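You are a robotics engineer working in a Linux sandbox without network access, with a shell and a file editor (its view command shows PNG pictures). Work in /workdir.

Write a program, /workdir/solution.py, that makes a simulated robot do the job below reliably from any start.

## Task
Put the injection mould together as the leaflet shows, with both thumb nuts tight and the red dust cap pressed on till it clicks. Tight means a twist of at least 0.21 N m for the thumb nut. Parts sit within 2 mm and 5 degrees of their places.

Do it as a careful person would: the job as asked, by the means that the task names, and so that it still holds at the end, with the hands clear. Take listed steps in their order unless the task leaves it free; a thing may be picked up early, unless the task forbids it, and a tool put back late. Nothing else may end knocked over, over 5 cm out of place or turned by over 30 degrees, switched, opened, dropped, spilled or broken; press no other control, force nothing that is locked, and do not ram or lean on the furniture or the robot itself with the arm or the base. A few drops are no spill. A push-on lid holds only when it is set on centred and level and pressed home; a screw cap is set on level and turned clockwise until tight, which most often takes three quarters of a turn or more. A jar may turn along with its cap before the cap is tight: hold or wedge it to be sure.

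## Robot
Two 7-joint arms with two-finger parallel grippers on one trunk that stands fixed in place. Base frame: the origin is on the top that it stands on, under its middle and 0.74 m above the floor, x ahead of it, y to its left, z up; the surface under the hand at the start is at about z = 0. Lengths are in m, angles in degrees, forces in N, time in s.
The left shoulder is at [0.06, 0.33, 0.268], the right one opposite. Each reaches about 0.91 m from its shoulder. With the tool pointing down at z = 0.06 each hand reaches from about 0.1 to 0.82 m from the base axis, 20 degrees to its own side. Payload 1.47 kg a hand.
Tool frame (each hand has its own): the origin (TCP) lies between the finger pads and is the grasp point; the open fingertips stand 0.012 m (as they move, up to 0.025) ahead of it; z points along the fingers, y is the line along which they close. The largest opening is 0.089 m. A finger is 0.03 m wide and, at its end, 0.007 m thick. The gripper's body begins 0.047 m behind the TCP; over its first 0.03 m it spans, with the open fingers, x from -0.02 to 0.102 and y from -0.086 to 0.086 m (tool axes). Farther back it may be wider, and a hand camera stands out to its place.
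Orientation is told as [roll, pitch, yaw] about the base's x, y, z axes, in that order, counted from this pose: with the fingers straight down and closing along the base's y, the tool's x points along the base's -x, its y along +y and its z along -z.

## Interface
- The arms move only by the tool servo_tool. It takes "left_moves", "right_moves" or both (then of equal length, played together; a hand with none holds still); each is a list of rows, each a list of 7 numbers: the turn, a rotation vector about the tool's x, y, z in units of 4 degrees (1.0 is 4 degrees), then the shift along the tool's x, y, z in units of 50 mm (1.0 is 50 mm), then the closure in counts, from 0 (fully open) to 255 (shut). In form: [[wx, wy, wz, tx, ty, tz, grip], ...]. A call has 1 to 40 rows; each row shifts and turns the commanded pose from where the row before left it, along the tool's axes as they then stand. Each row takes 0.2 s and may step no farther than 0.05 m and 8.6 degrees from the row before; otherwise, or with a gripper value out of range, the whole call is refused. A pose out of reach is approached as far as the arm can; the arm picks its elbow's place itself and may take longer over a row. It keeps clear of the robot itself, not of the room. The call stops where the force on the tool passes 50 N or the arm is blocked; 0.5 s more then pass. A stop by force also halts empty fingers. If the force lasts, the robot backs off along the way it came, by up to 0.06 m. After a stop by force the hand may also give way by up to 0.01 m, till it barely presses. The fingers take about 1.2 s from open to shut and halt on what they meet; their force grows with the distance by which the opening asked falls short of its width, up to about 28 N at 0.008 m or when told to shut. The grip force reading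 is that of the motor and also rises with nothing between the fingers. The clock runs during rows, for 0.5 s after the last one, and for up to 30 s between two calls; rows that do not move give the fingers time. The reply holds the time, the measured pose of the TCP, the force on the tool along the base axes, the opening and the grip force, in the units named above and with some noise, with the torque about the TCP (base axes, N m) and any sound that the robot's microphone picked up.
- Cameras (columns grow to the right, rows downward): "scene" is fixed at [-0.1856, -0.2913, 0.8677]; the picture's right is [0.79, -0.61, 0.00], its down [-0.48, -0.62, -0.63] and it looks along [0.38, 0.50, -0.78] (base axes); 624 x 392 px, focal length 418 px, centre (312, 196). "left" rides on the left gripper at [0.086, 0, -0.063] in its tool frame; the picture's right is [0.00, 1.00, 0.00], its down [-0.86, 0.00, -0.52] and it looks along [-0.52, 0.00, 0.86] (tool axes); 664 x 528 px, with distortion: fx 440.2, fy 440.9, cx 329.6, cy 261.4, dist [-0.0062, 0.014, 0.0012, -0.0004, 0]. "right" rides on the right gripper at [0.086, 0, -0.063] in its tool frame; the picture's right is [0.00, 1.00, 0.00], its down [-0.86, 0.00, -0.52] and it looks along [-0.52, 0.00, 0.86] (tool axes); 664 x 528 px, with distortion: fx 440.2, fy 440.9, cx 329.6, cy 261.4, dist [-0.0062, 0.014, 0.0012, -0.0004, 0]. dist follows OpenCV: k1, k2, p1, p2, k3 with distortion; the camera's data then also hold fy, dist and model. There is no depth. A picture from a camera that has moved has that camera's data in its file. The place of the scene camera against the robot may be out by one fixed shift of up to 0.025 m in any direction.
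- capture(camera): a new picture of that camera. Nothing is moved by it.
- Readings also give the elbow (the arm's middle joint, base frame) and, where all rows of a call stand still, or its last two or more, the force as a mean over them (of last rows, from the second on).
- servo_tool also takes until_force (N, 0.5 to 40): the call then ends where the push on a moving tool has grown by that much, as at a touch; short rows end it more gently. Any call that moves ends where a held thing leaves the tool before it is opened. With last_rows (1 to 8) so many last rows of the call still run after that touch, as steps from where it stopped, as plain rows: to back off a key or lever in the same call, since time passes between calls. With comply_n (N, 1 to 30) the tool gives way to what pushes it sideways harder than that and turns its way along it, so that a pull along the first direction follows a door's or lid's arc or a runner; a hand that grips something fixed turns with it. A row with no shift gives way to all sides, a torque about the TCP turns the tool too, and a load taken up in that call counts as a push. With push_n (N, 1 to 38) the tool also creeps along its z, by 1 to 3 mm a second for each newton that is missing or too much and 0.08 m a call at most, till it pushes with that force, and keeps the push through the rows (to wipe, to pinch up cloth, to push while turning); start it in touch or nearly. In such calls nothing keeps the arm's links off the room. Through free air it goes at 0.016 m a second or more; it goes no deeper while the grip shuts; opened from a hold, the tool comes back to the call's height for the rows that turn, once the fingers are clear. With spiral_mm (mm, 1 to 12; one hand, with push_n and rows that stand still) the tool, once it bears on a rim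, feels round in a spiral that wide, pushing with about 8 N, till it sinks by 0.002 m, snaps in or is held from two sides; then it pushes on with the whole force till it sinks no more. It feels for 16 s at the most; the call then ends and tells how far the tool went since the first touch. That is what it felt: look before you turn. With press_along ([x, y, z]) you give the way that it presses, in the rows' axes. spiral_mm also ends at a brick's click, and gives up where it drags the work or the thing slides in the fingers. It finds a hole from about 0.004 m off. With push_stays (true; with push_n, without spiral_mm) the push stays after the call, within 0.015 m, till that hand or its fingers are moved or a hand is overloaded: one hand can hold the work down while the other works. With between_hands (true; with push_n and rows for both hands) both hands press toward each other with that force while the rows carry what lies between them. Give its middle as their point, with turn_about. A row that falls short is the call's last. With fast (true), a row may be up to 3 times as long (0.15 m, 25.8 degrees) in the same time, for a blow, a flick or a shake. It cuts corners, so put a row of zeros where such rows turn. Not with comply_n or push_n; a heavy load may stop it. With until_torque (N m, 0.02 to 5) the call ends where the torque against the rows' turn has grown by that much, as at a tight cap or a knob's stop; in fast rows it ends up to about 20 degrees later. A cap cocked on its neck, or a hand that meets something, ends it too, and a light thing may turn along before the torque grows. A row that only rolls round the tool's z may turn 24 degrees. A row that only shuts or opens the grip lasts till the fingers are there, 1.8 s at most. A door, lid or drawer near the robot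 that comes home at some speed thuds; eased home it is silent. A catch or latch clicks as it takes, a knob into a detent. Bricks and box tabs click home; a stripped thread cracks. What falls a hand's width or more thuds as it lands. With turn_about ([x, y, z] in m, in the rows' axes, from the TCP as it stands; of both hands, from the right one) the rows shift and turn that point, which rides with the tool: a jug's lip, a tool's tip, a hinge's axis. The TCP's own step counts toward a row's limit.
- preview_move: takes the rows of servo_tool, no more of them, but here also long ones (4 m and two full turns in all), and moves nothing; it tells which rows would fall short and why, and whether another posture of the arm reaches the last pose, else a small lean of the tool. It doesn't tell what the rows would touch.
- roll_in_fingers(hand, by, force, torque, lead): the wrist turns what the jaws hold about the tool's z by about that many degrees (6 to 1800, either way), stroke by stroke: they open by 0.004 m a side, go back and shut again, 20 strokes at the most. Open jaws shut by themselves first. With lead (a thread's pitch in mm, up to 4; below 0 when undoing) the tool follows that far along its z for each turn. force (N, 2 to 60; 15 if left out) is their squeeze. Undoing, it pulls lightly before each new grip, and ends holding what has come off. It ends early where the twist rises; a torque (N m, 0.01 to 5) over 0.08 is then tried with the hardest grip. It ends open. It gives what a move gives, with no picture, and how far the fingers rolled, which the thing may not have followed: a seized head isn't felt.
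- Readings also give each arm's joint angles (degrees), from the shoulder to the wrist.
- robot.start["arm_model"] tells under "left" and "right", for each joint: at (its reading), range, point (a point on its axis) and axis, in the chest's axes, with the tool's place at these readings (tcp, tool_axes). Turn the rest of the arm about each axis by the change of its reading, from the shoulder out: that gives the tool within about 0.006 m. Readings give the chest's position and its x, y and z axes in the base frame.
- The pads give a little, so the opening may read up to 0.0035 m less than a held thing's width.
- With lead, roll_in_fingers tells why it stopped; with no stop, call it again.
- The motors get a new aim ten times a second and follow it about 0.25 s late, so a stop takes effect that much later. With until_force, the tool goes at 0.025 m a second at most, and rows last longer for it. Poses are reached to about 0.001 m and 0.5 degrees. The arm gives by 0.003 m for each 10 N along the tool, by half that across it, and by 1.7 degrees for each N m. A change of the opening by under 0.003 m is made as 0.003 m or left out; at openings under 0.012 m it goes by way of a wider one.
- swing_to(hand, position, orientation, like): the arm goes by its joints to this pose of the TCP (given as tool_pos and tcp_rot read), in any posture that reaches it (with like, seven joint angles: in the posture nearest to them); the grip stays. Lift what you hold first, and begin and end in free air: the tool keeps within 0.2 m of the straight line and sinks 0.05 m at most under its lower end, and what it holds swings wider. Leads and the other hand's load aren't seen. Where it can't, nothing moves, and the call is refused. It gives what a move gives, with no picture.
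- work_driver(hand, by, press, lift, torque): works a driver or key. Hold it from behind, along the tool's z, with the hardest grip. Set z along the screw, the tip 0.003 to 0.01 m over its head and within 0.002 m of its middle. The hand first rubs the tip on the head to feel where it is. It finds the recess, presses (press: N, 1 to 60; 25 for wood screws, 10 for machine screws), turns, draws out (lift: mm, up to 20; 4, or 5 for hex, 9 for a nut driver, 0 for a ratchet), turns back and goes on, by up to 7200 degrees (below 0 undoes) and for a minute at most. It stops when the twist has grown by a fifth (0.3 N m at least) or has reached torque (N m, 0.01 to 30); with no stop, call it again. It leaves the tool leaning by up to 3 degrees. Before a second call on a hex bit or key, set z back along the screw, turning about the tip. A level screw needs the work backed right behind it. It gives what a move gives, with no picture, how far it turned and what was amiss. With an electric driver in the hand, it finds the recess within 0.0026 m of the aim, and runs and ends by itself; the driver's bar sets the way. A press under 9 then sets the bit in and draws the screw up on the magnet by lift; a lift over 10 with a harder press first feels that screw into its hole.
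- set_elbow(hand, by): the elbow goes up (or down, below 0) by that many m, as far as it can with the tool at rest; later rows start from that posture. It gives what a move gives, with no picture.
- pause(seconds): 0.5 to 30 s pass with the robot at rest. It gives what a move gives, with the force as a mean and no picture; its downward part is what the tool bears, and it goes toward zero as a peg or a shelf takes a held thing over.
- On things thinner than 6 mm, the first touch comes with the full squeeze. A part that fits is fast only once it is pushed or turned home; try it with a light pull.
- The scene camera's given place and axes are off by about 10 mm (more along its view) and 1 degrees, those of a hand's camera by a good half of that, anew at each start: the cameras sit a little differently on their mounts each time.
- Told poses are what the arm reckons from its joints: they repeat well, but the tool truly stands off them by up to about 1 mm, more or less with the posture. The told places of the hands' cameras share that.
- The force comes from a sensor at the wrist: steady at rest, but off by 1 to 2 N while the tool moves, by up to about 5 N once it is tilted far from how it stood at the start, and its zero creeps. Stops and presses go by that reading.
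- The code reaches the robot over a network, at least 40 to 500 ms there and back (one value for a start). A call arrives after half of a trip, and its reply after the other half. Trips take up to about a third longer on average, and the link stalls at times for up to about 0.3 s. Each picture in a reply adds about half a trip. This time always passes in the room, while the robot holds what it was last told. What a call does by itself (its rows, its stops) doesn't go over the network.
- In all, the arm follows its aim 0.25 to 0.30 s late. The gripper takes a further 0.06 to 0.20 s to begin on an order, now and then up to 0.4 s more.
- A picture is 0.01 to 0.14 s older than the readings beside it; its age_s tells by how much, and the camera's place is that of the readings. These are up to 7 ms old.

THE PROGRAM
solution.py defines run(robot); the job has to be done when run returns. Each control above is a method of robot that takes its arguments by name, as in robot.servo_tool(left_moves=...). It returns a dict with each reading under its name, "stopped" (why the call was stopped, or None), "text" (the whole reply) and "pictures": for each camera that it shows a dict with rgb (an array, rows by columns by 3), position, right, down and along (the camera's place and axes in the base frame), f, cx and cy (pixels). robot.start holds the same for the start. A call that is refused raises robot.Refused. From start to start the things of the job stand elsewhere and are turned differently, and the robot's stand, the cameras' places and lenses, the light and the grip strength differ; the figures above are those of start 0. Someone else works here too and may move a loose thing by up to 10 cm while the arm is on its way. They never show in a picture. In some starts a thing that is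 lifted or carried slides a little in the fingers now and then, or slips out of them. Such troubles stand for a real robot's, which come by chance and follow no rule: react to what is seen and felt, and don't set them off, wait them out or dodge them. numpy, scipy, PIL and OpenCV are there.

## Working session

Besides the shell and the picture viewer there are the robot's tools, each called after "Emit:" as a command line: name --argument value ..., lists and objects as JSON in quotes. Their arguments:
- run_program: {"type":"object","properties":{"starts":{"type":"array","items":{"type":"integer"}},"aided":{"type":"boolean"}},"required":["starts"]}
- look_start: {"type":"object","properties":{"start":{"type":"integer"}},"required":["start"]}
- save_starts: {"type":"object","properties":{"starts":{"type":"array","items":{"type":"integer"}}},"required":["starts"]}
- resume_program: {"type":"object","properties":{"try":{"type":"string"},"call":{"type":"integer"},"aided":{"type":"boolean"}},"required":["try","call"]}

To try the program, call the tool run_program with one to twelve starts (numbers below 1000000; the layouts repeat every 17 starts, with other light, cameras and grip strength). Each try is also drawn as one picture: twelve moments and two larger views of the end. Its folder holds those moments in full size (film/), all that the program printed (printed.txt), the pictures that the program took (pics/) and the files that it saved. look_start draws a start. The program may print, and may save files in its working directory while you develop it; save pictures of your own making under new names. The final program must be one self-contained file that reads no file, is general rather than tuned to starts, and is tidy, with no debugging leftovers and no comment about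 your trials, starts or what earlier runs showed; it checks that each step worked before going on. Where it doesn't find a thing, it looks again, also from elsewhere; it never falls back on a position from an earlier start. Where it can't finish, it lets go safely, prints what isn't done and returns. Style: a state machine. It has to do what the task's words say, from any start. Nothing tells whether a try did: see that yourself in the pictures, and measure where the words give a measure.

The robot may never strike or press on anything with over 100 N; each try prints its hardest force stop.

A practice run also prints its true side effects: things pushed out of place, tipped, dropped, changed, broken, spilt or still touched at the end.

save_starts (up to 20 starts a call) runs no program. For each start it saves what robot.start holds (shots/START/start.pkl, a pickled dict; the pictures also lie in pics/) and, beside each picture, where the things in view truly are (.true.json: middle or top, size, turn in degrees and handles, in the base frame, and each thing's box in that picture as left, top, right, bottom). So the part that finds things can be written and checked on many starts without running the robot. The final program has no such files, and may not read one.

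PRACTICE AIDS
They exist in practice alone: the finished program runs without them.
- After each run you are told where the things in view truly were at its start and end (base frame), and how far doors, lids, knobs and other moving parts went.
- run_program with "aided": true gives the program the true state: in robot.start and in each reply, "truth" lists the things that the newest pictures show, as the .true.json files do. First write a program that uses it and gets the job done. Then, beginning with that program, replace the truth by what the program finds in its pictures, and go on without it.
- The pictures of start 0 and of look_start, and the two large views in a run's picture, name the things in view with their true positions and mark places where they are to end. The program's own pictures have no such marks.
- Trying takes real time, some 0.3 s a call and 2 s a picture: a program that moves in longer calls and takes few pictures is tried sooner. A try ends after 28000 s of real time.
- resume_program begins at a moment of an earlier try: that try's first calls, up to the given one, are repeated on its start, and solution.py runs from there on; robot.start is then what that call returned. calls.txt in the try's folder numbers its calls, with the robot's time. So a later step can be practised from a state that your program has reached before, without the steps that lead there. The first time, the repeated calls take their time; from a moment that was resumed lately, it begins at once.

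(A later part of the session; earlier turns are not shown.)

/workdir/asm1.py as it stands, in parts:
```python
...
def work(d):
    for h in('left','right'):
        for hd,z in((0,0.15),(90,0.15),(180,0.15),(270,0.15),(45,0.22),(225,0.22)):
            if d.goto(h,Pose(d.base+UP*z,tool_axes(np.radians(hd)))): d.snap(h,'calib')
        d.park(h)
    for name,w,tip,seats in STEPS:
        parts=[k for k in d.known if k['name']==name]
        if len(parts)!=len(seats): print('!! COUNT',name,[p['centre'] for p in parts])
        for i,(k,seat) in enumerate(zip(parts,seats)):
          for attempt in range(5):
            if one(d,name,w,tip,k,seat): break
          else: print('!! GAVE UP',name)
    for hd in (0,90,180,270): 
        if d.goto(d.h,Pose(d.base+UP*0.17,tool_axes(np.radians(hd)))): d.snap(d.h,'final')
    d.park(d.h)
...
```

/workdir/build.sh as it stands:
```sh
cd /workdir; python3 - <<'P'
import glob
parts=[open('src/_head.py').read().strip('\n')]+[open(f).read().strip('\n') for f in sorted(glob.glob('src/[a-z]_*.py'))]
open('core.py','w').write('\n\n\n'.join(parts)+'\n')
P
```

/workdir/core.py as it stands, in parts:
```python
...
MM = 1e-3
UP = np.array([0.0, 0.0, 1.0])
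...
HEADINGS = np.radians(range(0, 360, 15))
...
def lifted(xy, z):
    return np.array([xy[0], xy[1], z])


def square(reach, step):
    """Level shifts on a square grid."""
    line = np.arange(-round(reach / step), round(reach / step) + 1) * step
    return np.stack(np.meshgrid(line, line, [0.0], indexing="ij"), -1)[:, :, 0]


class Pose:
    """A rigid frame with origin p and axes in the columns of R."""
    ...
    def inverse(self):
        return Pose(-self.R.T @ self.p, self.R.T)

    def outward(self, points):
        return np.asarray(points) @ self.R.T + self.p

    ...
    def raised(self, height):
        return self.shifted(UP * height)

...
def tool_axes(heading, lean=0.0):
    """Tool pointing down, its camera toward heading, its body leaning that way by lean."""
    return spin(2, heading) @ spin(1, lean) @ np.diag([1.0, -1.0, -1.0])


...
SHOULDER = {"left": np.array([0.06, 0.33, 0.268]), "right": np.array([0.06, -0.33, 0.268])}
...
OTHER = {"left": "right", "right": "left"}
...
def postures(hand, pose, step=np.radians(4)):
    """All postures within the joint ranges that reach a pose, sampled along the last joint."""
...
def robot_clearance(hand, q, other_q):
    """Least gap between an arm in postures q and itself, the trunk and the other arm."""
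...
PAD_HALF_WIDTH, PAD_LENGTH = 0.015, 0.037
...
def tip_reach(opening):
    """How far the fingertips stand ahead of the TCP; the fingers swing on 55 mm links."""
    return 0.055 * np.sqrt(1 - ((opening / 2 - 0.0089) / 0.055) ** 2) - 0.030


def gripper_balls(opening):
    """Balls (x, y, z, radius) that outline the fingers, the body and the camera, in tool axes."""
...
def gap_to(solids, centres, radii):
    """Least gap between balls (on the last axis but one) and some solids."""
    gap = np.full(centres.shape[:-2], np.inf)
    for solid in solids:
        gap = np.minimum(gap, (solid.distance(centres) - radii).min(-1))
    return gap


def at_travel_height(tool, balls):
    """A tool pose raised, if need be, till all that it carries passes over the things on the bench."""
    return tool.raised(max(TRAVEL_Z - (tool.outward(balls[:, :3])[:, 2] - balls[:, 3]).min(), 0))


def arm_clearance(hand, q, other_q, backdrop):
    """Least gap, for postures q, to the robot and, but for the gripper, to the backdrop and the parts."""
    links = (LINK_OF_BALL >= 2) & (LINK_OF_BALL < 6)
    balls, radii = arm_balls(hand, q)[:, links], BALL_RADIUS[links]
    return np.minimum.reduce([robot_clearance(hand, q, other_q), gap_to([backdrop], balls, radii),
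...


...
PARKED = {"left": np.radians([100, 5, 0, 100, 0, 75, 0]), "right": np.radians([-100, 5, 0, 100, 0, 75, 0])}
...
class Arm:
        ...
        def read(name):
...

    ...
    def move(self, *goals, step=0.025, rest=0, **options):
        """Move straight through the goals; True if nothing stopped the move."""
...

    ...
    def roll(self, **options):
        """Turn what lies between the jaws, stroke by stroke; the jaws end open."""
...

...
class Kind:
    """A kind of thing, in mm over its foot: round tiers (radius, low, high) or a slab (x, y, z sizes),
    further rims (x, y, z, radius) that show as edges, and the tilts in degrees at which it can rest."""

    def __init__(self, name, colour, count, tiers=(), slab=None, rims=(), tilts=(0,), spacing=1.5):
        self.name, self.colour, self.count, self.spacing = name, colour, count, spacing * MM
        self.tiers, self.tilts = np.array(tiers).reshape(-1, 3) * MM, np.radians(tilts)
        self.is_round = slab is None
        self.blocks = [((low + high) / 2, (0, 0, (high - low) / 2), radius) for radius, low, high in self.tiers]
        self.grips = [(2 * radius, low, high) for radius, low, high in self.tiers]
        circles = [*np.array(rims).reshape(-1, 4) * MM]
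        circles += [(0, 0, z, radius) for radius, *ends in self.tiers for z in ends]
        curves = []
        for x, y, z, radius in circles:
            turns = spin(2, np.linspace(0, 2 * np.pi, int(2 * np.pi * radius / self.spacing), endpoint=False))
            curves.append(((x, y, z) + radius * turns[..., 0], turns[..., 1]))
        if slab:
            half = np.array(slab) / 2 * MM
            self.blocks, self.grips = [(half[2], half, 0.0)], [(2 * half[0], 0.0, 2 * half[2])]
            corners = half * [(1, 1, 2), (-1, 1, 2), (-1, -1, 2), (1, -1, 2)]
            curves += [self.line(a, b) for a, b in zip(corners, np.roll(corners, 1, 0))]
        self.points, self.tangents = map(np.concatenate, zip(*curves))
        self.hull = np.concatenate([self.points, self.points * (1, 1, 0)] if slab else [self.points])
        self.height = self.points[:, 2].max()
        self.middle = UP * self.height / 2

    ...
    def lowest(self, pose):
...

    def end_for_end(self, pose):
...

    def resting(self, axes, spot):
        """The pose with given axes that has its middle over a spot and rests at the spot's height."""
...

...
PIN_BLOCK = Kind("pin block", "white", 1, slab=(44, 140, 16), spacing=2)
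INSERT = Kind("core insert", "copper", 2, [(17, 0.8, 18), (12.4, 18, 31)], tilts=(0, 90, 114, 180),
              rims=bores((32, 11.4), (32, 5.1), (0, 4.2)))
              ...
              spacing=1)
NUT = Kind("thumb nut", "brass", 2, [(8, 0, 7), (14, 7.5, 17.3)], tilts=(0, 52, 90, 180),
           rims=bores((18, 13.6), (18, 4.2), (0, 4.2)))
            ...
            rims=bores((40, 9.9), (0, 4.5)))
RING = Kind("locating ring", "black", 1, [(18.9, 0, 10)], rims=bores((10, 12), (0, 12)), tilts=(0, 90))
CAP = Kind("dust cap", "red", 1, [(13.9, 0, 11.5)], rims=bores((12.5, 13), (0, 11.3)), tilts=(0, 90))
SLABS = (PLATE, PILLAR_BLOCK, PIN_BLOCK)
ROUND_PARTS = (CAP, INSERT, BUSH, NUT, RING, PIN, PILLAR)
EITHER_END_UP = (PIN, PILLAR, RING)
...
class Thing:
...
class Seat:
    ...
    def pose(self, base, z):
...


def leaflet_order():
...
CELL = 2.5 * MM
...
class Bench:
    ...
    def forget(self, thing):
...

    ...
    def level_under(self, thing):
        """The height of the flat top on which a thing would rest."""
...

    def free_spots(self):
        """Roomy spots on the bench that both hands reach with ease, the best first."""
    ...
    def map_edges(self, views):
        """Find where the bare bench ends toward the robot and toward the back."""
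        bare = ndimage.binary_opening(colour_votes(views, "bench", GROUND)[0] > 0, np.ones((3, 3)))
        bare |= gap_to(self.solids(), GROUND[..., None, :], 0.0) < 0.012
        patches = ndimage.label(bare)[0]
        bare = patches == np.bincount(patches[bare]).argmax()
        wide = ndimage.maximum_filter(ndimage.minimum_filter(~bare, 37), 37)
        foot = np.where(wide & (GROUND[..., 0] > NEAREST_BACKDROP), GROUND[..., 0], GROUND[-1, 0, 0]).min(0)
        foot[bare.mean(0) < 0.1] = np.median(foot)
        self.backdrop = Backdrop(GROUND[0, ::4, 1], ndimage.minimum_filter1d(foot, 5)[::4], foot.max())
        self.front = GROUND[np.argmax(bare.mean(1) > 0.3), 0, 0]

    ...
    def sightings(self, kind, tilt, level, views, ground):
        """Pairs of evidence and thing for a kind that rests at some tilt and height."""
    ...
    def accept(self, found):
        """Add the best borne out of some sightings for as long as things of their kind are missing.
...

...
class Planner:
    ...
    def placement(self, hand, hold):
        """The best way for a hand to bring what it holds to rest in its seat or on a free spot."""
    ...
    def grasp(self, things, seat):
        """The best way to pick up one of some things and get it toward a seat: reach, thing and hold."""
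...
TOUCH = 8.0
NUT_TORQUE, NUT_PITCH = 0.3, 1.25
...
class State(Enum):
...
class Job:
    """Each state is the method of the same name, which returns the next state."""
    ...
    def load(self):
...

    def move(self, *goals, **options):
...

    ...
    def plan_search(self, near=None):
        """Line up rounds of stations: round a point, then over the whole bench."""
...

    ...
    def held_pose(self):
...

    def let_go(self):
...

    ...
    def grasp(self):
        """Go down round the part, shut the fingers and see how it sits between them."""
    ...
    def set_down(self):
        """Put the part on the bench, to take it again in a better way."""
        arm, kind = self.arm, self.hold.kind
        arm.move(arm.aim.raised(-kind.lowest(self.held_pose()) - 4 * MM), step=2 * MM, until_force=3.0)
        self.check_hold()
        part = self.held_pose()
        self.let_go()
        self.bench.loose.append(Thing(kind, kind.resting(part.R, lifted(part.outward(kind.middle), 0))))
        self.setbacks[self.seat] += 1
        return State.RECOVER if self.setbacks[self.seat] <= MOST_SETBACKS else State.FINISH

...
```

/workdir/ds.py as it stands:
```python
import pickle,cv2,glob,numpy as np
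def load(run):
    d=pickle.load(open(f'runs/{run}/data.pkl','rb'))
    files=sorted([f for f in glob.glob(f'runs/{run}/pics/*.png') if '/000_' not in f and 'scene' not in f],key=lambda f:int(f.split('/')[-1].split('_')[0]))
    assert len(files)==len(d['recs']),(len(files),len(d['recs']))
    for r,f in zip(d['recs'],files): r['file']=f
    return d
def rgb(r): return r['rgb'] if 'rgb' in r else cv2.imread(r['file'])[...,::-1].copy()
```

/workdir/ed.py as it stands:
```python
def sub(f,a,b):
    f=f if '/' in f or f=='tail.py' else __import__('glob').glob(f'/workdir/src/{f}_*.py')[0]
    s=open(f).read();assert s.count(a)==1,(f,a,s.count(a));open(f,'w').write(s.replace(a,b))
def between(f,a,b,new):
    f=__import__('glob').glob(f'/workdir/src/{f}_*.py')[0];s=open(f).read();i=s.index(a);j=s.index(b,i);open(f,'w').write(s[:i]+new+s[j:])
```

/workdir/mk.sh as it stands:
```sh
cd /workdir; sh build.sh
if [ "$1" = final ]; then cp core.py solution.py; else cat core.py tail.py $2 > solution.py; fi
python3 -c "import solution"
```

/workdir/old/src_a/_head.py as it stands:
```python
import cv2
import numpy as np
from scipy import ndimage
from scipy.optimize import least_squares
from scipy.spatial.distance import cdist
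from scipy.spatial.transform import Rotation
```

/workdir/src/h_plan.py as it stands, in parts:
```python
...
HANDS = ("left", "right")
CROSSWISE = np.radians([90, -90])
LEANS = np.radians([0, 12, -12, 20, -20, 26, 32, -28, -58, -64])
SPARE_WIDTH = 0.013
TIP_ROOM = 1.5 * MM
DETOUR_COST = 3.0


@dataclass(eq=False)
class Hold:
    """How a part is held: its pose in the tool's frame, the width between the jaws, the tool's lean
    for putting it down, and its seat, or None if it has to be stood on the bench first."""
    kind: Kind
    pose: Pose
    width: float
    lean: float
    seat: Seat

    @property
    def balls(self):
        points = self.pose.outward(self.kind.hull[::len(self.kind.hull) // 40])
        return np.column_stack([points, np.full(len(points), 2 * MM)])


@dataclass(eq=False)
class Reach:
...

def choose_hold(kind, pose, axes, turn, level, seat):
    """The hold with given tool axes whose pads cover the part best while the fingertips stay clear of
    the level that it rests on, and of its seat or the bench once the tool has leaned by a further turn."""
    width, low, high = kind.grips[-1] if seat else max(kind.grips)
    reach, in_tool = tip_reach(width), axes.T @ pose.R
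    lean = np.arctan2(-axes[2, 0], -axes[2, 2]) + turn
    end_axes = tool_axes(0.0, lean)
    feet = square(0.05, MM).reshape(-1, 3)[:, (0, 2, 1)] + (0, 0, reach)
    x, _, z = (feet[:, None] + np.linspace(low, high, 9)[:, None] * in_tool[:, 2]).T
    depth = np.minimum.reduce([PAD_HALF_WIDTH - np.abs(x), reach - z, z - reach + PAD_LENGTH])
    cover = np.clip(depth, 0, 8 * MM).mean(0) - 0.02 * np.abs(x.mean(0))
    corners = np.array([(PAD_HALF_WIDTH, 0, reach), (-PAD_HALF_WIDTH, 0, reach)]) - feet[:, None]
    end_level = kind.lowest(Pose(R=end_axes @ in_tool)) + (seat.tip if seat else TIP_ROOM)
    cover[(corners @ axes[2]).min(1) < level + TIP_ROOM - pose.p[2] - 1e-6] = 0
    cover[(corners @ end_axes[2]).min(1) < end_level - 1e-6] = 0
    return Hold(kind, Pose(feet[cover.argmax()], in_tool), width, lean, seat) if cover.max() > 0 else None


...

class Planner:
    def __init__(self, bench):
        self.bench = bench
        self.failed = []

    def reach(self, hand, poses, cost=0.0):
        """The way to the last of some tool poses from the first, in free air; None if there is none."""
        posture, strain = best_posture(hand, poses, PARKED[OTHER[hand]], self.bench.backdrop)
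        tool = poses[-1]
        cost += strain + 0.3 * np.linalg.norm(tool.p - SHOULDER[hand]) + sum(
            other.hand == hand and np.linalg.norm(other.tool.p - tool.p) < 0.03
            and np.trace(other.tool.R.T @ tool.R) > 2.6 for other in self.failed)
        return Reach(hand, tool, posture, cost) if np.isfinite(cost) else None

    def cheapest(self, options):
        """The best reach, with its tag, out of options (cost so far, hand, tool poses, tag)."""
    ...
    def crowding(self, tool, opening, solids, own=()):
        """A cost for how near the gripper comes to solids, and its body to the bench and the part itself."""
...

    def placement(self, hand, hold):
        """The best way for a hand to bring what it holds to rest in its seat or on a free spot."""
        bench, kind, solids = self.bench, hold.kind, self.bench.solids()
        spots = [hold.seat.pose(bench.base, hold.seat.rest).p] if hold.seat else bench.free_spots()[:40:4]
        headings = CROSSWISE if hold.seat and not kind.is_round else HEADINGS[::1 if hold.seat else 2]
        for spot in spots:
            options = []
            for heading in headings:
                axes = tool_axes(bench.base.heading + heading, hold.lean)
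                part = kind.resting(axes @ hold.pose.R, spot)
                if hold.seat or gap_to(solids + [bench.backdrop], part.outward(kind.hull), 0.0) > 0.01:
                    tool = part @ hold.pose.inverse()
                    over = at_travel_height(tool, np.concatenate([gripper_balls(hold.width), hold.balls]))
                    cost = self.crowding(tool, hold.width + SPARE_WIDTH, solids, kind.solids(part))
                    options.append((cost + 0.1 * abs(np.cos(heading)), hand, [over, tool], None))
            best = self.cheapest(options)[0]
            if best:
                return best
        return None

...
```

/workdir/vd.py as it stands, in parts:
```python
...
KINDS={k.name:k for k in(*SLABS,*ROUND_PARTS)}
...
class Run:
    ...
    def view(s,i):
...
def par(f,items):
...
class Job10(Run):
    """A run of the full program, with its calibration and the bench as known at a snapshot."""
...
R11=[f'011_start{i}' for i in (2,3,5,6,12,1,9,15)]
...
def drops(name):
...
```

```bash
cd /workdir && cat > t39.py <<'E'
from vd import *
def desc(r):
    R = r.tool.R; return f"{r.hand[0]} lean {np.degrees(np.arctan2(-R[2,0],-R[2,2])):.0f} c{r.cost:.1f}"
def one(name):
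    out=[]
    for r,b,t,far,near,mv in drops(name):
        k=KINDS[t['name']];c=np.array(t['centre']);t0=time.time()
        if c[2]>0.03 or t['tilt']==0 and c[0]<0.55: continue
        vs=[r.view(i) for i in far];b.map_edges(vs+[r.view(i) for i in range(22)])
        b.loose=[o for o in b.loose if not(o.kind.is_round and o.kind is not k and ROUND_PARTS.index(o.kind)<ROUND_PARTS.index(k))]
        G=square(0.04,CELL)+lifted(c,0);n=len(b.loose)
        b.accept([f for tilt in k.tilts for f in b.sightings(k,tilt,0.0,vs,G)])
        if len(b.loose)==n: out.append(f'{k.name[-6:]} {name[9:]}:{far[0]} none');continue
        th=b.loose[n];seat=next(s for s in leaflet_order() if s.kind is k);P=Planner(b);line=f"{k.name[-6:]} {name[9:]}:{far[0]} {c[:2]}"
        for _ in range(4):
            t0=time.time();plan=P.grasp([th],seat);line+=f" | t{np.degrees(th.pose.tilt):.0f} "
            if not plan: line+='NO PLAN';break
            reach,_,hold=plan;b.forget(th);pl=P.placement(reach.hand,hold);line+=f"{desc(reach)} > {np.degrees(hold.lean):.0f} {hold.pose.outward(k.middle)[[0,2]]*1e3//1} {time.time()-t0:.0f}s"
            if hold.seat: break
            th=Thing(k,pl.tool@hold.pose);b.loose.append(th)
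        out.append(line)
    return out
print('\n'.join(sorted(sum(par(one,R11),[]))))
E
time python3 t39.py
```

```text
e bush 12:50 [0.43 0.18] | t90 NO PLAN
e bush 15:44 [0.62 0.12] | t90 r lean 32 c5.0 > -58 [-1. 23.] 0s | t0 r lean -0 c0.3 > 0 [ 0. 27.] 0s
e bush 1:49 [ 0.17 -0.16] | t90 NO PLAN
e bush 2:49 [ 0.56 -0.19] | t90 r lean 26 c5.2 > -64 [-5. 24.] 0s | t0 r lean -0 c0.3 > 0 [ 0. 27.] 0s
e bush 3:49 [0.3 0.2] | t90 NO PLAN
e bush 5:46 [0.37 0.19] | t90 l lean 32 c4.9 > -58 [-1. 23.] 0s | t0 l lean -0 c0.3 > 0 [-1. 27.] 0s
e bush 6:38 [ 0.28 -0.25] | t90 r lean 32 c5.3 > -58 [-1. 23.] 0s | t0 l lean -0 c0.3 > 0 [ 0. 27.] 0s
e bush 9:50 [0.34 0.21] | t90 l lean 32 c5.2 > -58 [-1. 23.] 0s | t0 r lean -0 c0.3 > 0 [-1. 27.] 0s
g ring 1:66 [ 0.4  -0.17] | t0 r lean -0 c0.3 > 0 [ 0. 21.] 0s
insert 15:36 [0.35 0.02] | t114 NO PLAN
insert 2:41 [ 0.57 -0.01] | t114 NO PLAN
insert 5:31 [0.6 0.2] | t0 l lean -0 c0.6 > 0 [ 0. 28.] 0s
mb nut 12:66 [ 0.17 -0.13] | t90 l lean 26 c6.5 > -64 [-8. 22.] 1s | t0 l lean -0 c0.3 > 0 [ 0. 20.] 0s
mb nut 15:50 [0.37 0.08] | t180 l lean 26 c5.4 > -64 [-2. 24.] 0s | t90 r lean 32 c5.1 > -58 [-7. 24.] 0s | t0 r lean -0 c0.3 > 0 [-1. 20.] 0s
mb nut 15:58 [ 0.41 -0.05] | t90 NO PLAN
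mb nut 1:58 [ 0.28 -0.32] | t180 r lean 26 c5.5 > -64 [-2. 24.] 0s | t90 r lean 32 c5.2 > -58 [-7. 24.] 0s | t0 r lean -0 c0.3 > 0 [ 0. 20.] 0s
mb nut 2:56 [ 0.44 -0.4 ] | t180 NO PLAN
mb nut 2:63 [ 0.48 -0.16] | t180 r lean 26 c5.4 > -64 [-2. 24.] 0s | t90 r lean 26 c5.6 > -64 [-8. 22.] 0s | t0 r lean -0 c0.7 > 0 [-1. 20.] 1s
mb nut 3:57 [0.6  0.31] | t180 l lean 26 c5.7 > -64 [-2. 24.] 0s | t90 r lean 26 c6.3 > -64 [-8. 22.] 0s | t0 l lean -0 c0.3 > 0 [ 0. 20.] 0s
mb nut 5:54 [0.44 0.3 ] | t90 r lean 26 c5.8 > -64 [-8. 22.] 0s | t0 l lean -0 c0.3 > 0 [-1. 20.] 0s
mb nut 5:62 [ 0.41 -0.32] | t90 NO PLAN
mb nut 6:46 [0.38 0.25] | t180 l lean 26 c5.6 > -64 [-2. 24.] 0s | t90 l lean 26 c5.5 > -64 [-8. 22.] 0s | t0 l lean -0 c0.3 > 0 [-1. 20.] 0s
mb nut 9:58 [ 0.46 -0.01] | t90 NO PLAN
mb nut 9:66 [0.39 0.2 ] | t180 r lean 26 c5.8 > -64 [-2. 24.] 0s | t90 NO PLAN
pillar 12:106 [0.54 0.28] | t90 l lean 32 c5.2 > -58 [ 0. 28.] 0s | t0 l lean -0 c0.3 > 0 [-1. 30.] 0s
pillar 12:98 [ 0.45 -0.26] | t90 r lean 32 c5.3 > -58 [ 0. 28.] 0s | t0 l lean -0 c0.3 > 0 [ 0. 30.] 0s
pillar 15:89 [0.24 0.22] | t90 l lean 32 c5.4 > -58 [ 0. 28.] 0s | t0 r lean -0 c0.3 > 0 [-1. 30.] 0s
pillar 15:96 [ 0.42 -0.12] | t90 NO PLAN
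pillar 1:89 [ 0.45 -0.1 ] | t90 r lean 32 c5.0 > -58 [ 0. 28.] 0s | t0 r lean -0 c0.3 > 0 [ 0. 30.] 0s
pillar 2:101 [ 0.45 -0.05] | t90 l lean 32 c5.0 > -58 [ 0. 28.] 0s | t0 r lean -0 c0.3 > 0 [-1. 30.] 0s
pillar 2:93 [ 0.39 -0.2 ] | t90 r lean 32 c5.2 > -58 [ 0. 28.] 0s | t0 r lean -0 c0.3 > 0 [ 0. 30.] 0s
pillar 3:90 [0.39 0.23] | t90 l lean 32 c5.3 > -58 [ 0. 28.] 0s | t0 l lean -0 c0.3 > 0 [-1. 30.] 0s
pillar 5:101 none
pillar 5:94 [0.57 0.27] | t90 l lean 32 c5.1 > -58 [ 0. 28.] 0s | t0 l lean -0 c0.3 > 0 [-1. 30.] 0s
pillar 6:78 [ 0.47 -0.16] | t90 l lean 26 c6.0 > -64 [-1. 27.] 0s | t0 l lean -0 c0.3 > 0 [-1. 30.] 0s
pillar 6:86 [0.56 0.15] | t90 l lean 32 c5.2 > -58 [ 0. 28.] 0s | t0 l lean -0 c0.3 > 0 [-1. 30.] 0s
pillar 9:100 [0.34 0.03] | t90 l lean 32 c5.6 > -58 [ 0. 28.] 0s | t0 r lean -0 c0.3 > 0 [ 0. 30.] 0s
pillar 9:92 [ 0.41 -0.25] | t90 l lean 26 c5.3 > -64 [-1. 27.] 0s | t0 r lean -0 c0.3 > 0 [-1. 30.] 0s
re pin 12:82 [0.45 0.12] | t90 NO PLAN
re pin 12:90 [ 0.32 -0.28] | t90 r lean 26 c5.3 > -64 [-2. 30.] 0s | t0 l lean -0 c0.3 > 0 [-1. 36.] 0s
re pin 15:73 [0.38 0.23] | t90 l lean 32 c5.7 > -58 [-1. 32.] 0s | t0 r lean -0 c0.3 > 0 [ 0. 36.] 0s
re pin 1:81 [ 0.3  -0.14] | t90 NO PLAN
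re pin 2:79 [ 0.39 -0.02] | t90 l lean 32 c5.2 > -58 [-1. 32.] 0s | t0 r lean -0 c0.3 > 0 [-1. 36.] 0s
re pin 2:87 [ 0.54 -0.28] | t90 r lean 26 c5.4 > -64 [-2. 30.] 0s | t0 r lean -0 c0.3 > 0 [-1. 36.] 0s
re pin 3:74 [ 0.21 -0.15] | t90 l lean 26 c5.6 > -64 [-2. 30.] 0s | t0 l lean -0 c0.3 > 0 [-1. 36.] 0s
re pin 3:82 [ 0.29 -0.27] | t90 l lean 32 c5.0 > -58 [-1. 32.] 0s | t0 l lean -0 c0.3 > 0 [-1. 36.] 0s
re pin 5:78 [0.29 0.16] | t90 r lean 26 c7.1 > -64 [-2. 30.] 0s | t0 l lean -0 c0.3 > 0 [-1. 36.] 0s
re pin 5:86 [ 0.32 -0.23] | t90 r lean 32 c5.6 > -58 [-1. 32.] 0s | t0 l lean -0 c0.3 > 0 [ 0. 36.] 0s
re pin 6:63 [ 0.33 -0.22] | t90 l lean 26 c6.2 > -64 [-2. 30.] 0s | t0 l lean -0 c0.3 > 0 [-1. 36.] 0s
re pin 6:71 [0.55 0.18] | t90 l lean 32 c5.0 > -58 [-1. 32.] 0s | t0 l lean -0 c0.3 > 0 [ 0. 36.] 0s
re pin 9:76 [0.42 0.07] | t90 l lean 26 c6.4 > -64 [-2. 30.] 0s | t0 r lean -0 c0.3 > 0 [-1. 36.] 0s
re pin 9:84 [0.31 0.29] | t90 l lean 32 c5.2 > -58 [-1. 32.] 0s | t0 r lean -0 c0.3 > 0 [ 0. 36.] 0s
st cap 12:26 [0.5  0.15] | t180 r lean 32 c5.4 > -58 [ 1. 28.] 0s | t90 NO PLAN
st cap 1:25 [ 0.42 -0.04] | t180 r lean 32 c5.0 > -58 [ 1. 28.] 0s | t90 l lean 26 c6.1 > -64 [-11.  24.] 0s | t0 l lean -0 c0.3 > 0 [-1. 20.] 0s
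st cap 2:25 [ 0.44 -0.08] | t90 l lean 26 c6.0 > -64 [-11.  24.] 0s | t0 r lean -0 c0.3 > 0 [-1. 20.] 0s
st cap 5:26 none
real	2m24.860s
user	4m41.139s
sys	0m3.442s
```

```bash
cd /workdir && python3 - <<'E'
from ed import *
sub('e','''    further rims (x, y, z, radius) that show as edges, and the tilts in degrees at which it can rest."""

    def __init__(self, name, colour, count, tiers=(), slab=None, rims=(), tilts=(0,), spacing=1.5):
''','''    further rims (x, y, z, radius) that show as edges, the tilts in degrees at which it can rest, and
    a tilt from which it safely drops back upright."""

    def __init__(self, name, colour, count, tiers=(), slab=None, rims=(), tilts=(0,), sway=0, spacing=1.5):
''')
sub('e','self.tiers, self.tilts = np.array(tiers).reshape(-1, 3) * MM, np.radians(tilts)','self.tiers, self.tilts, self.sway = np.array(tiers).reshape(-1, 3) * MM, np.radians(tilts), np.radians(sway)')
sub('e','tilts=(0, 90, 114, 180),','tilts=(0, 90, 114, 180), sway=25,')
sub('e','tilts=(0, 52, 90, 180),','tilts=(0, 52, 90, 180), sway=8,')
sub('e','(0, 12)), tilts=(0, 90))','(0, 12)), tilts=(0, 90), sway=32)')
sub('e','(0, 11.3)), tilts=(0, 90))','(0, 11.3)), tilts=(0, 90), sway=32)')
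between('h','LEANS =','@dataclass','''LEANS = np.radians([0, 12, -12, 20, -20, 26, 32, -28, -58, -64])
SPARE_WIDTH = 0.013
TIP_ROOM = 1.2 * MM
DETOUR_COST = 3.0


def turns_needed(tilt):
    """How many times a thing at some tilt has to be picked up and turned to make it stand upright."""
    return np.searchsorted(np.radians([40, 150]), tilt)


''')
sub('h','''    for putting it down, and its seat, or None if it has to be stood on the bench first."""''','''    for putting it down, and its seat, or None if it has to be put on the bench first."""''')
sub('h','''    @property
    def balls(self):''','''    @property
    def tilt(self):
        """The part's tilt when it is put down."""
        return (Pose(R=tool_axes(0.0, self.lean)) @ self.pose).tilt

    @property
    def balls(self):''')
between('h','def choose_hold(','class Planner','''def choose_hold(kind, pose, axes, level, seat, turn, aside):
    """The hold with given tool axes whose pads cover the part best while the fingertips stay clear of
    the level that it rests on, and of its seat or the bench once the tool has leaned by a further turn.
    The part may be asked to sit aside from the middle of the pads."""
    width, low, high = kind.grips[-1] if seat else max(kind.grips)
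    in_tool = axes.T @ pose.R
    if abs(in_tool[1, 2]) > 0.5:
        width = kind.height
    reach, lean = tip_reach(width), np.arctan2(-axes[2, 0], -axes[2, 2]) + turn
    end_axes = tool_axes(0.0, lean)
    feet = square(0.05, MM).reshape(-1, 3)[:, (0, 2, 1)] + (0, -in_tool[1] @ kind.middle, reach)
    x, _, z = (feet[:, None] + np.linspace(low, high, 9)[:, None] * in_tool[:, 2]).T
    depth = np.minimum.reduce([PAD_HALF_WIDTH - np.abs(x), reach - z, z - reach + PAD_LENGTH])
    cover = np.clip(depth, 0, 8 * MM).mean(0) - (2.0 if aside else 0.02) * np.abs(x.mean(0) - aside)
    corners = np.array([(PAD_HALF_WIDTH, 0, reach), (-PAD_HALF_WIDTH, 0, reach)]) - feet[:, None]
    end_level = kind.lowest(Pose(R=end_axes @ in_tool)) + (seat.tip if seat else TIP_ROOM)
    cover[(corners @ axes[2]).min(1) < level + TIP_ROOM - pose.p[2] - 1e-6] = 0
    cover[(corners @ end_axes[2]).min(1) < end_level - 1e-6] = 0
    return Hold(kind, Pose(feet[cover.argmax()], in_tool), width, lean, seat) if cover.max() > 0 else None


def manoeuvres(kind, pose, seat):
    """What can be done with a thing, each as the tool's headings and lean, the seat or None for the
    bench, the turn on the way there, and how far aside the thing is to sit on the pads."""
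    axis = pose.R[:, 2]
    is_lying = abs(axis[2]) < 0.95
    along = np.arctan2(axis[1], axis[0])
    if is_lying:
        groups = [[along], [along + np.pi]]
    else:
        groups = [HEADINGS if kind.is_round else pose.heading + CROSSWISE]
    for headings, lean in product(groups, LEANS):
        if is_lying:
            turns = [np.sign(np.cos(headings[0] - along)) * (kind.sway - pose.tilt)]
        else:
            turns = CROSSWISE if axis[2] < 0 else []
        options = [(None, turn, 0.0) for turn in [*turns, 0.0]] + [(seat, 0.0, 0.0)] * bool(axis[2] > 0.95)
        yield from ((headings, lean, *option) for option in options
                    if LEANS.min() - 0.02 < lean + option[1] < LEANS.max() + 0.02)
    if abs(axis[2]) < 0.1:
        groups += [[along + side] for side in CROSSWISE]
    for headings, aside in product(groups, (0.0, 0.011, -0.011)):
        yield headings, 0.0, None, 0.0, aside


def ways_to_hold(thing, level, seat):
    """Holds that bring a thing into its seat or to a better place, each with the tool poses that give it."""
    kind = thing.kind
    ends = 2 if kind in EITHER_END_UP and turns_needed(thing.pose.tilt) else 1
    for pose in [thing.pose, kind.end_for_end(thing.pose)][:ends]:
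        for headings, lean, *options in manoeuvres(kind, pose, seat):
            axes = tool_axes(headings, lean)
            hold = choose_hold(kind, pose, axes[0], level, *options)
            if hold:
                yield hold, [Pose(pose.p - R @ hold.pose.p, R) for R in axes]


''')
s=open('src/h_plan.py').read();i=s.index('    def placement(')
s=s[:i]+'''    def pick_ups(self, thing, hold, tools, cost=0.0):
        """For each hand that can, the best way to one of some tool poses round a thing."""
        opening, solids = hold.width + SPARE_WIDTH, self.bench.solids(thing)
        ways = [(cost + self.crowding(tool, opening, solids, thing.solids),
                 [at_travel_height(tool @ Pose(-0.04 * UP), gripper_balls(opening)), tool]) for tool in tools]
        reaches = (self.cheapest((cost, hand, poses, None) for cost, poses in ways)[0] for hand in HANDS)
        return [reach for reach in reaches if reach]

    def can_be_righted(self, thing):
        """Whether a thing on the bench stands upright or can be brought a turn nearer to that."""
        needed = turns_needed(thing.pose.tilt)
        return not needed or any(self.pick_ups(thing, hold, tools) for hold, tools in ways_to_hold(thing, 0.0, None)
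                                 if turns_needed(hold.tilt) < needed)

    def placement(self, hand, hold):
        """The best way for a hand to bring what it holds to rest in its seat or on a free spot."""
        bench, kind, solids = self.bench, hold.kind, self.bench.solids()
        spots = [hold.seat.pose(bench.base, hold.seat.rest).p] if hold.seat else bench.free_spots()[:40:4]
        headings = CROSSWISE if hold.seat and not kind.is_round else HEADINGS[::1 if hold.seat else 2]
        for spot in spots:
            options = []
            for heading in headings:
                axes = tool_axes(bench.base.heading + heading, hold.lean)
                part = kind.resting(axes @ hold.pose.R, spot)
                if hold.seat or gap_to(solids + [bench.backdrop], part.outward(kind.hull), 0.0) > 0.01:
                    tool = part @ hold.pose.inverse()
                    over = at_travel_height(tool, np.concatenate([gripper_balls(hold.width), hold.balls]))
                    cost = self.crowding(tool, hold.width + SPARE_WIDTH, solids, kind.solids(part))
                    options.append((cost + 0.1 * abs(np.cos(heading)), hand, [over, tool], part))
            best, part = self.cheapest(options)
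            while best and not self.can_be_righted(Thing(kind, part)):
                options = [option for option in options if option[-1] is not part]
                best, part = self.cheapest(options)
            if best:
                return best
        return None

    def grasp(self, things, seat):
        """The best way to pick up one of some things and get it toward a seat: reach, thing and hold."""
        options = []
        for thing in things:
            for hold, tools in ways_to_hold(thing, self.bench.level_under(thing), seat):
                detours = 0 if hold.seat else 1 + 2 * turns_needed(hold.tilt)
                lean = np.arccos(min(-tools[0].R[2, 2], 1))
                options.append((DETOUR_COST * detours + lean / np.radians(25), thing, hold, tools))
        best = None, None
        for cost, thing, hold, tools in sorted(options, key=lambda option: option[0]):
            if best[0] and cost + 0.6 > best[0].cost:
                break
            for reach in self.pick_ups(thing, hold, tools, cost):
                placement = self.placement(reach.hand, hold)
                if placement:
                    reach.cost += 0.5 * placement.cost
                    if not best[0] or reach.cost < best[0].cost:
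                        best = reach, thing, hold
        return best if best[0] else None
'''
open('src/h_plan.py','w').write(s)
sub('h','''        cost += strain + 0.3 * np.linalg.norm(tool.p - SHOULDER[hand]) + sum(''','''        cost += strain + 0.3 * np.linalg.norm(tool.p - SHOULDER[hand]) + 2 * sum(''')
sub('i','''        part = self.held_pose()
        self.let_go()
        self.bench.loose.append(Thing(kind, kind.resting(part.R, lifted(part.outward(kind.middle), 0))))
''','''        self.plan_search(self.held_pose().outward(kind.middle))
        self.let_go()
''')
s=open('t39.py').read().replace("th=Thing(k,pl.tool@hold.pose);b.loose.append(th)","p=pl.tool@hold.pose;th=Thing(k,k.resting(np.eye(3),lifted(p.outward(k.middle),0)) if p.tilt<0.7 else p);b.loose.append(th)").replace("{hold.pose.outward(k.middle)[[0,2]]*1e3//1}","w{hold.width*1e3:.0f} {hold.pose.outward(k.middle)[[0,2]]*1e3//1}").replace("line+=f\"{desc(reach)}","line+='seat' if hold.seat else f\"{desc(reach)}").replace("range(4)","range(5)")
open('t39.py','w').write(s)
E
sh build.sh; time python3 t39.py | cut -c1-220
```

```text
e bush 12:50 [0.43 0.18] | t90 l lean -0 c9.3 > 0 w40 [ 0. 14.] 0s | t90 l lean 32 c4.7 > -58 w22 [-3. 24.] 0s | t0 seat
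e bush 15:44 [0.62 0.12] | t90 r lean 32 c4.9 > -58 w22 [-3. 24.] 0s | t0 seat
e bush 1:49 [ 0.17 -0.16] | t90 l lean -0 c9.4 > 0 w22 [-3. 15.] 1s | t90 l lean 32 c5.1 > -58 w22 [-3. 24.] 0s | t0 seat
e bush 2:49 [ 0.56 -0.19] | t90 r lean 26 c5.2 > -64 w22 [-6. 24.] 0s | t0 seat
e bush 3:49 [0.3 0.2] | t90 l lean -0 c10.3 > 0 w22 [20. 15.] 0s | t90 l lean 26 c5.5 > -64 w22 [-6. 24.] 0s | t0 seat
e bush 5:46 [0.37 0.19] | t90 l lean 32 c4.9 > -58 w22 [-3. 24.] 0s | t0 seat
e bush 6:38 [ 0.28 -0.25] | t90 r lean 32 c5.3 > -58 w22 [-3. 24.] 0s | t0 seat
e bush 9:50 [0.34 0.21] | t90 l lean 32 c5.1 > -58 w22 [-3. 24.] 0s | t0 seat
g ring 1:66 [ 0.4  -0.17] | t0 seat
insert 15:36 [0.35 0.02] | t114 l lean -0 c9.3 > 0 w34 [16.  8.] 1s | t114 l lean 32 c5.1 > -57 w34 [ 2. 16.] 0s | t0 seat
insert 2:41 [ 0.57 -0.01] | t114 NO PLAN
insert 5:31 [0.6 0.2] | t0 seat
mb nut 12:66 [ 0.17 -0.13] | t90 l lean 20 c5.4 > -62 w28 [-8. 20.] 1s | t0 seat
mb nut 15:50 [0.37 0.08] | t180 l lean 32 c10.9 > -58 w28 [-1. 25.] 1s | t90 r lean 26 c4.7 > -56 w28 [-7. 21.] 0s | t0 seat
mb nut 15:58 [ 0.41 -0.05] | t90 r lean 20 c6.4 > -62 w28 [-8. 20.] 0s | t0 seat
mb nut 1:58 [ 0.28 -0.32] | t180 r lean 32 c10.9 > -58 w28 [-1. 25.] 1s | t90 l lean 32 c4.8 > -50 w28 [-6. 22.] 0s | t0 seat
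mb nut 2:56 [ 0.44 -0.4 ] | t180 NO PLAN
mb nut 2:63 [ 0.48 -0.16] | t180 r lean 32 c11.0 > -58 w28 [-1. 25.] 1s | t90 l lean 26 c4.6 > -56 w28 [-7. 21.] 0s | t0 seat
mb nut 3:57 [0.6  0.31] | t180 l lean 32 c11.6 > -58 w28 [-1. 25.] 0s | t90 l lean 32 c5.6 > -50 w28 [-6. 22.] 0s | t0 seat
mb nut 5:54 [0.44 0.3 ] | t90 r lean 26 c4.8 > -56 w28 [-7. 21.] 0s | t0 seat
mb nut 5:62 [ 0.41 -0.32] | t90 r lean -0 c9.6 > 0 w28 [ 7. 12.] 1s | t90 l lean 26 c6.0 > -56 w28 [-7. 21.] 1s | t0 seat
mb nut 6:46 [0.38 0.25] | t180 l lean 32 c10.9 > -58 w28 [-1. 25.] 1s | t90 l lean 26 c5.2 > -56 w28 [-7. 21.] 0s | t0 seat
mb nut 9:58 [ 0.46 -0.01] | t90 l lean -0 c9.4 > 0 w28 [ 2. 12.] 0s | t90 r lean 26 c5.0 > -56 w28 [-7. 21.] 0s | t0 seat
mb nut 9:66 [0.39 0.2 ] | t180 l lean 32 c11.1 > -58 w28 [-1. 25.] 1s | t90 l lean 26 c5.3 > -56 w28 [-7. 21.] 0s | t0 seat
pillar 12:106 [0.54 0.28] | t90 l lean 32 c5.3 > -58 w12 [-1. 28.] 0s | t0 seat
pillar 12:98 [ 0.45 -0.26] | t90 r lean 32 c5.3 > -58 w12 [-1. 28.] 0s | t0 seat
pillar 15:89 [0.24 0.22] | t90 l lean 32 c5.3 > -58 w12 [-1. 28.] 0s | t0 seat
pillar 15:96 [ 0.42 -0.12] | t90 r lean -0 c9.3 > 0 w12 [-3. 20.] 0s | t90 r lean 32 c5.0 > -58 w12 [-1. 28.] 0s | t0 seat
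pillar 1:89 [ 0.45 -0.1 ] | t90 r lean 32 c5.0 > -58 w12 [-1. 28.] 0s | t0 seat
pillar 2:101 [ 0.45 -0.05] | t90 l lean 32 c5.0 > -58 w12 [-1. 28.] 0s | t0 seat
pillar 2:93 [ 0.39 -0.2 ] | t90 r lean 32 c5.2 > -58 w12 [-1. 28.] 0s | t0 seat
pillar 3:90 [0.39 0.23] | t90 l lean 32 c5.3 > -58 w12 [-1. 28.] 0s | t0 seat
pillar 5:101 none
pillar 5:94 [0.57 0.27] | t90 l lean 32 c5.1 > -58 w12 [-1. 28.] 1s | t0 seat
pillar 6:78 [ 0.47 -0.16] | t90 l lean 26 c6.0 > -64 w12 [-2. 27.] 0s | t0 seat
pillar 6:86 [0.56 0.15] | t90 l lean 32 c5.2 > -58 w12 [-1. 28.] 0s | t0 seat
pillar 9:100 [0.34 0.03] | t90 l lean 32 c5.4 > -58 w12 [-1. 28.] 0s | t0 seat
pillar 9:92 [ 0.41 -0.25] | t90 l lean 26 c5.3 > -64 w12 [-2. 27.] 0s | t0 seat
re pin 12:82 [0.45 0.12] | t90 l lean -0 c9.3 > 0 w8 [-4. 22.] 0s | t90 l lean 32 c5.0 > -58 w8 [-1. 31.] 0s | t0 seat
re pin 12:90 [ 0.32 -0.28] | t90 r lean 26 c5.3 > -64 w8 [-2. 30.] 0s | t0 seat
re pin 15:73 [0.38 0.23] | t90 l lean 32 c5.8 > -58 w8 [-1. 31.] 0s | t0 seat
re pin 1:81 [ 0.3  -0.14] | t90 r lean -0 c10.2 > 0 w44 [-11.  21.] 1s | t90 r lean 26 c5.1 > -64 w8 [-2. 30.] 1s | t0 seat
re pin 2:79 [ 0.39 -0.02] | t90 l lean 32 c5.2 > -58 w8 [-1. 31.] 0s | t0 seat
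re pin 2:87 [ 0.54 -0.28] | t90 r lean 26 c5.4 > -64 w8 [-2. 30.] 0s | t0 seat
re pin 3:74 [ 0.21 -0.15] | t90 l lean 26 c5.6 > -64 w8 [-2. 30.] 1s | t0 seat
re pin 3:82 [ 0.29 -0.27] | t90 l lean 32 c5.0 > -58 w8 [-1. 31.] 0s | t0 seat
re pin 5:78 [0.29 0.16] | t90 r lean 26 c7.1 > -64 w8 [-2. 30.] 0s | t0 seat
re pin 5:86 [ 0.32 -0.23] | t90 r lean 32 c5.6 > -58 w8 [-1. 31.] 1s | t0 seat
re pin 6:63 [ 0.33 -0.22] | t90 l lean 26 c6.2 > -64 w8 [-2. 30.] 0s | t0 seat
re pin 6:71 [0.55 0.18] | t90 l lean 32 c5.0 > -58 w8 [-1. 31.] 0s | t0 seat
re pin 9:76 [0.42 0.07] | t90 l lean 26 c6.4 > -64 w8 [-2. 30.] 0s | t0 seat
re pin 9:84 [0.31 0.29] | t90 l lean 32 c5.2 > -58 w8 [-1. 31.] 0s | t0 seat
st cap 12:26 [0.5  0.15] | t180 r lean 32 c11.4 > -58 w28 [ 0. 28.] 1s | t90 l lean 12 c4.0 > -46 w28 [-7. 17.] 0s | t0 seat
st cap 1:25 [ 0.42 -0.04] | t180 r lean 32 c11.0 > -58 w28 [ 0. 28.] 1s | t90 r lean -0 c3.7 > -58 w28 [-7. 16.] 0s | t0 seat
st cap 2:25 [ 0.44 -0.08] | t90 r lean -0 c3.7 > -58 w28 [-7. 16.] 0s | t0 seat
st cap 5:26 none
real	2m36.236s
user	5m2.674s
sys	0m3.497s
```

```bash
cd /workdir && python3 - <<'E'
from ed import *
sub('g','''        foot[bare.mean(0) < 0.1] = np.median(foot)
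''','''        on_bench = bare.mean(0) > 0.1
        foot[~on_bench] = np.median(foot[on_bench])
''')
E
cat > mkres.py <<'E'
import sys,pickle,base64,subprocess
run,call=sys.argv[1],int(sys.argv[2])
sn=[s for s in pickle.load(open(f'runs/{run}/data.pkl','rb'))['snaps'] if s['call']<=call and s['state']=='CHOOSE'][-1]
print('resume at call',sn['call'])
extra=open(sys.argv[3]).read() if len(sys.argv)>3 else '\nExp = DevJob\n'
open('tmp/res.py','w').write(extra+f'''
import base64
class Resumed(Exp):
    def __init__(s, robot):
        super().__init__(robot); sn = pickle.loads(base64.b64decode({base64.b64encode(pickle.dumps(sn))!r})); b = s.bench; robot.n = sn['call']
        for h, a in sn['arms'].items():
            m = s.arms[h]; m.mount = Pose(*a['mount']); m.base = Pose(*a['base']); m.bench_tone = a['bench_tone']; m.counts = a['counts']
        b.base = Pose(*sn['base']); b.front = sn['front']; b.backdrop.__dict__.update(sn['backdrop']); un = lambda t: Thing(KINDS[t[0]], Pose(t[1], t[2]))
        b.loose = [un(t) for t in sn['loose']]; b.fitted = {{s.seats[i]: un(t) for i, t in sn['fitted'].items()}}; s.arm = s.arms[sn['hand']]
        s.begun = set(s.seats[:(sn['seat'] or 0) + 1])
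        if hasattr(s, 'resumed'): s.resumed()
_run2 = run
def run(robot): _run2(robot, Resumed)
''')
subprocess.run('sh mk.sh dev tmp/res.py',shell=True)
E
cat > e1.py <<'E'

class Exp(DevJob):
    def reach_seated(s, tip_height, opening, all_round=False):
        point = s.seat.pose(s.bench.base, tip_height + tip_reach(opening)).p
        for hand in HANDS:
            tools = [Pose(point, tool_axes(heading)) for heading in HEADINGS[::2]]
            print(hand, [r and round(r.cost, 1) for r in [s.planner.reach(hand, [at_travel_height(tool, gripper_balls(opening)), tool]) for tool in tools]])
        return Job.reach_seated(s, tip_height, opening, False)
    def tighten(s):
        seat = s.seat; width, head, _ = NUT.grips[-1]
        tool = s.reach_seated(seat.home + head, width + SPARE_WIDTH)
        s.move(tool.raised(0.008), until_force=TOUCH)
        for by in (90, 90, 90, 90, 90, 360, 1800):
            q = np.degrees(s.arm.q); s.arm.roll(by=by, force=20, torque=NUT_TORQUE, lead=NUT_PITCH)
            print(s.arm.hand, by, q, np.degrees(s.arm.q), 'heading', np.degrees(np.arctan2(s.arm.pose.R[1, 0], s.arm.pose.R[0, 0])), 'open', s.arm.opening)
        print(s.arm.text)
        return State.DONE
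E
python3 mkres.py 010_start14 514 e1.py; grep -n -B3 -A3 -m1 "no hand" runs/010_start14/log.txt | cut -c1-150
```

```text
resume at call 513
180-   gauge thumb nut 1 [ 0.1 -0.1  7.5] 0.85
181-    | truth-est [-0.1  0.1  0. ] tilt 0
182-513 1117s pic82 TIGHTEN
183:tighten: no hand reaches the thumb nut
184-513 1117s pic82 RECOVER
185-515 1120s pic82 TIGHTEN
186-tighten: no hand reaches the thumb nut
```

Emit:
resume_program --try "010_start14" --call 513 --aided true

```text
start 14: the program ran to its end; ended at 1138 s after 13 calls; force stops 1, the hardest at 50 N; side effects: none; picture: runs/012_start14/film.png
truly, at the start (base frame, m): guide pillar middle [0.298, 0.117, 0.021], turned 9.0 degrees; guide pillar middle [0.315, -0.154, 0.021], turned 176.0 degrees; guide pillar middle [0.402, -0.074, 0.021], turned 59.0 degrees; guide pillar middle [0.287, 0.2, 0.021], turned -93.0 degrees; core insert middle [0.158, -0.077, 0.016], turned -14.0 degrees; core pin middle [0.102, -0.439, 0.027], turned -120.0 degrees; core insert middle [0.287, 0.029, 0.016], turned 32.0 degrees; core pin middle [0.079, -0.477, 0.027], turned -120.0 degrees; cavity plate middle [0.35, -0.294, 0.01], turned 87.0 degrees; sprue bush middle [0.161, -0.579, 0.02], turned 78.0 degrees; locating ring middle [0.427, -0.409, 0.005], turned 42.0 degrees; dust cap middle [0.334, -0.631, 0.006], turned -72.0 degrees; thumb nut middle [0.27, -0.572, 0.009], turned 115.0 degrees; thumb nut middle [0.284, -0.504, 0.009], turned -106.0 degrees; mould leaflet middle [0.543, -0.132, 0.133], turned -91.0 degrees; pillar block middle [0.21, 0.055, 0.008], turned -90.0 degrees
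truly, at the end (base frame, m): guide pillar middle [0.246, -0.174, 0.033], turned 86.0 degrees; guide pillar middle [0.246, -0.286, 0.033], turned -123.0 degrees; guide pillar middle [0.214, -0.174, 0.033], turned -76.0 degrees; guide pillar middle [0.214, -0.286, 0.033], turned -117.0 degrees; core insert middle [0.23, -0.203, 0.028], turned 67.0 degrees; cavity plate middle [0.23, -0.23, 0.04], turned -90.0 degrees; locating ring middle [0.427, -0.409, 0.005], turned 42.0 degrees; dust cap middle [0.334, -0.631, 0.006], turned -72.0 degrees; thumb nut middle [0.23, -0.147, 0.059], turned 178.0 degrees; thumb nut middle [0.23, -0.313, 0.067], turned -46.0 degrees
Not done: thumb nut, sprue bush, locating ring, dust cap. setbacks 11
```

```bash
cd /workdir && head -12 runs/012_start14/log.txt | cut -c1-200; cat > t40.py <<'E'
from vd import *
r=Job10('010_start14');b=r.bench(len(r.snaps)-1);seat=r.seats[10]
for name,bd in (('map',b.backdrop),):
  for hand in HANDS:
    for h in range(0,360,45):
        tool=Pose(seat.pose(b.base,0.082).p,tool_axes(np.radians(h)));row=[]
        for t in (tool,tool.raised(0.05)):
            q=postures(hand,t);n=len(q);q2=q[(np.abs(q[:, [2, 4]]).max(1) < 1.4) & (q[:, 5] > 0.2)]
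            row.append((n,len(q2),len(q2) and (robot_clearance(hand,q2,PARKED[OTHER[hand]]).max()*1e3).round(),len(q2) and (arm_clearance(hand,q2,PARKED[OTHER[hand]],bd).max()*1e3).round(),n and (arm_clearance(hand,q,PARKED[OTHER[hand]],bd).max()*1e3).round()))
        print(hand,h,[tuple(map(float,x)) for x in row])
E
python3 t40.py
```

```text
513 0s pic0 TIGHTEN
left [None, None, None, None, None, None, None, None, None, None, None, None]
right [None, None, None, None, None, None, None, None, None, None, None, None]
tighten: no hand reaches the thumb nut
513 0s pic0 RECOVER
515 1120s pic0 TIGHTEN
left [None, None, None, None, None, None, None, None, None, None, None, None]
right [None, None, None, None, None, None, None, None, None, None, None, None]
tighten: no hand reaches the thumb nut
515 1120s pic0 RECOVER
516 1122s pic0 TIGHTEN
left [None, None, None, None, None, None, None, None, None, None, None, None]
left 0 [(41.0, 15.0, -3.0, -3.0, -3.0), (51.0, 13.0, -7.0, -7.0, -7.0)]
left 45 [(41.0, 15.0, -3.0, -3.0, -3.0), (51.0, 13.0, -8.0, -8.0, -8.0)]
left 90 [(31.0, 11.0, -3.0, -3.0, -3.0), (36.0, 9.0, -15.0, -15.0, -15.0)]
left 135 [(33.0, 13.0, -3.0, -3.0, -3.0), (43.0, 12.0, -15.0, -15.0, -15.0)]
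left 180 [(41.0, 15.0, -3.0, -3.0, -3.0), (51.0, 13.0, -9.0, -9.0, -9.0)]
left 225 [(41.0, 15.0, -3.0, -3.0, -3.0), (51.0, 13.0, -11.0, -11.0, -11.0)]
left 270 [(41.0, 15.0, -3.0, -3.0, -3.0), (51.0, 13.0, -15.0, -15.0, -15.0)]
left 315 [(41.0, 15.0, -3.0, -3.0, -3.0), (51.0, 13.0, -15.0, -15.0, -15.0)]
right 0 [(84.0, 0.0, 0.0, 0.0, 67.0), (128.0, 22.0, 68.0, 65.0, 75.0)]
right 45 [(78.0, 0.0, 0.0, 0.0, 74.0), (122.0, 22.0, 68.0, 65.0, 78.0)]
right 90 [(78.0, 0.0, 0.0, 0.0, 62.0), (122.0, 22.0, 63.0, 63.0, 63.0)]
right 135 [(85.0, 0.0, 0.0, 0.0, 61.0), (122.0, 18.0, 67.0, 65.0, 68.0)]
right 180 [(86.0, 0.0, 0.0, 0.0, 6.0), (130.0, 22.0, 15.0, 15.0, 16.0)]
right 225 [(86.0, 0.0, 0.0, 0.0, 43.0), (122.0, 18.0, 51.0, 51.0, 51.0)]
right 270 [(82.0, 0.0, 0.0, 0.0, 62.0), (126.0, 22.0, 63.0, 63.0, 63.0)]
right 315 [(78.0, 0.0, 0.0, 0.0, 71.0), (122.0, 22.0, 68.0, 65.0, 72.0)]
```

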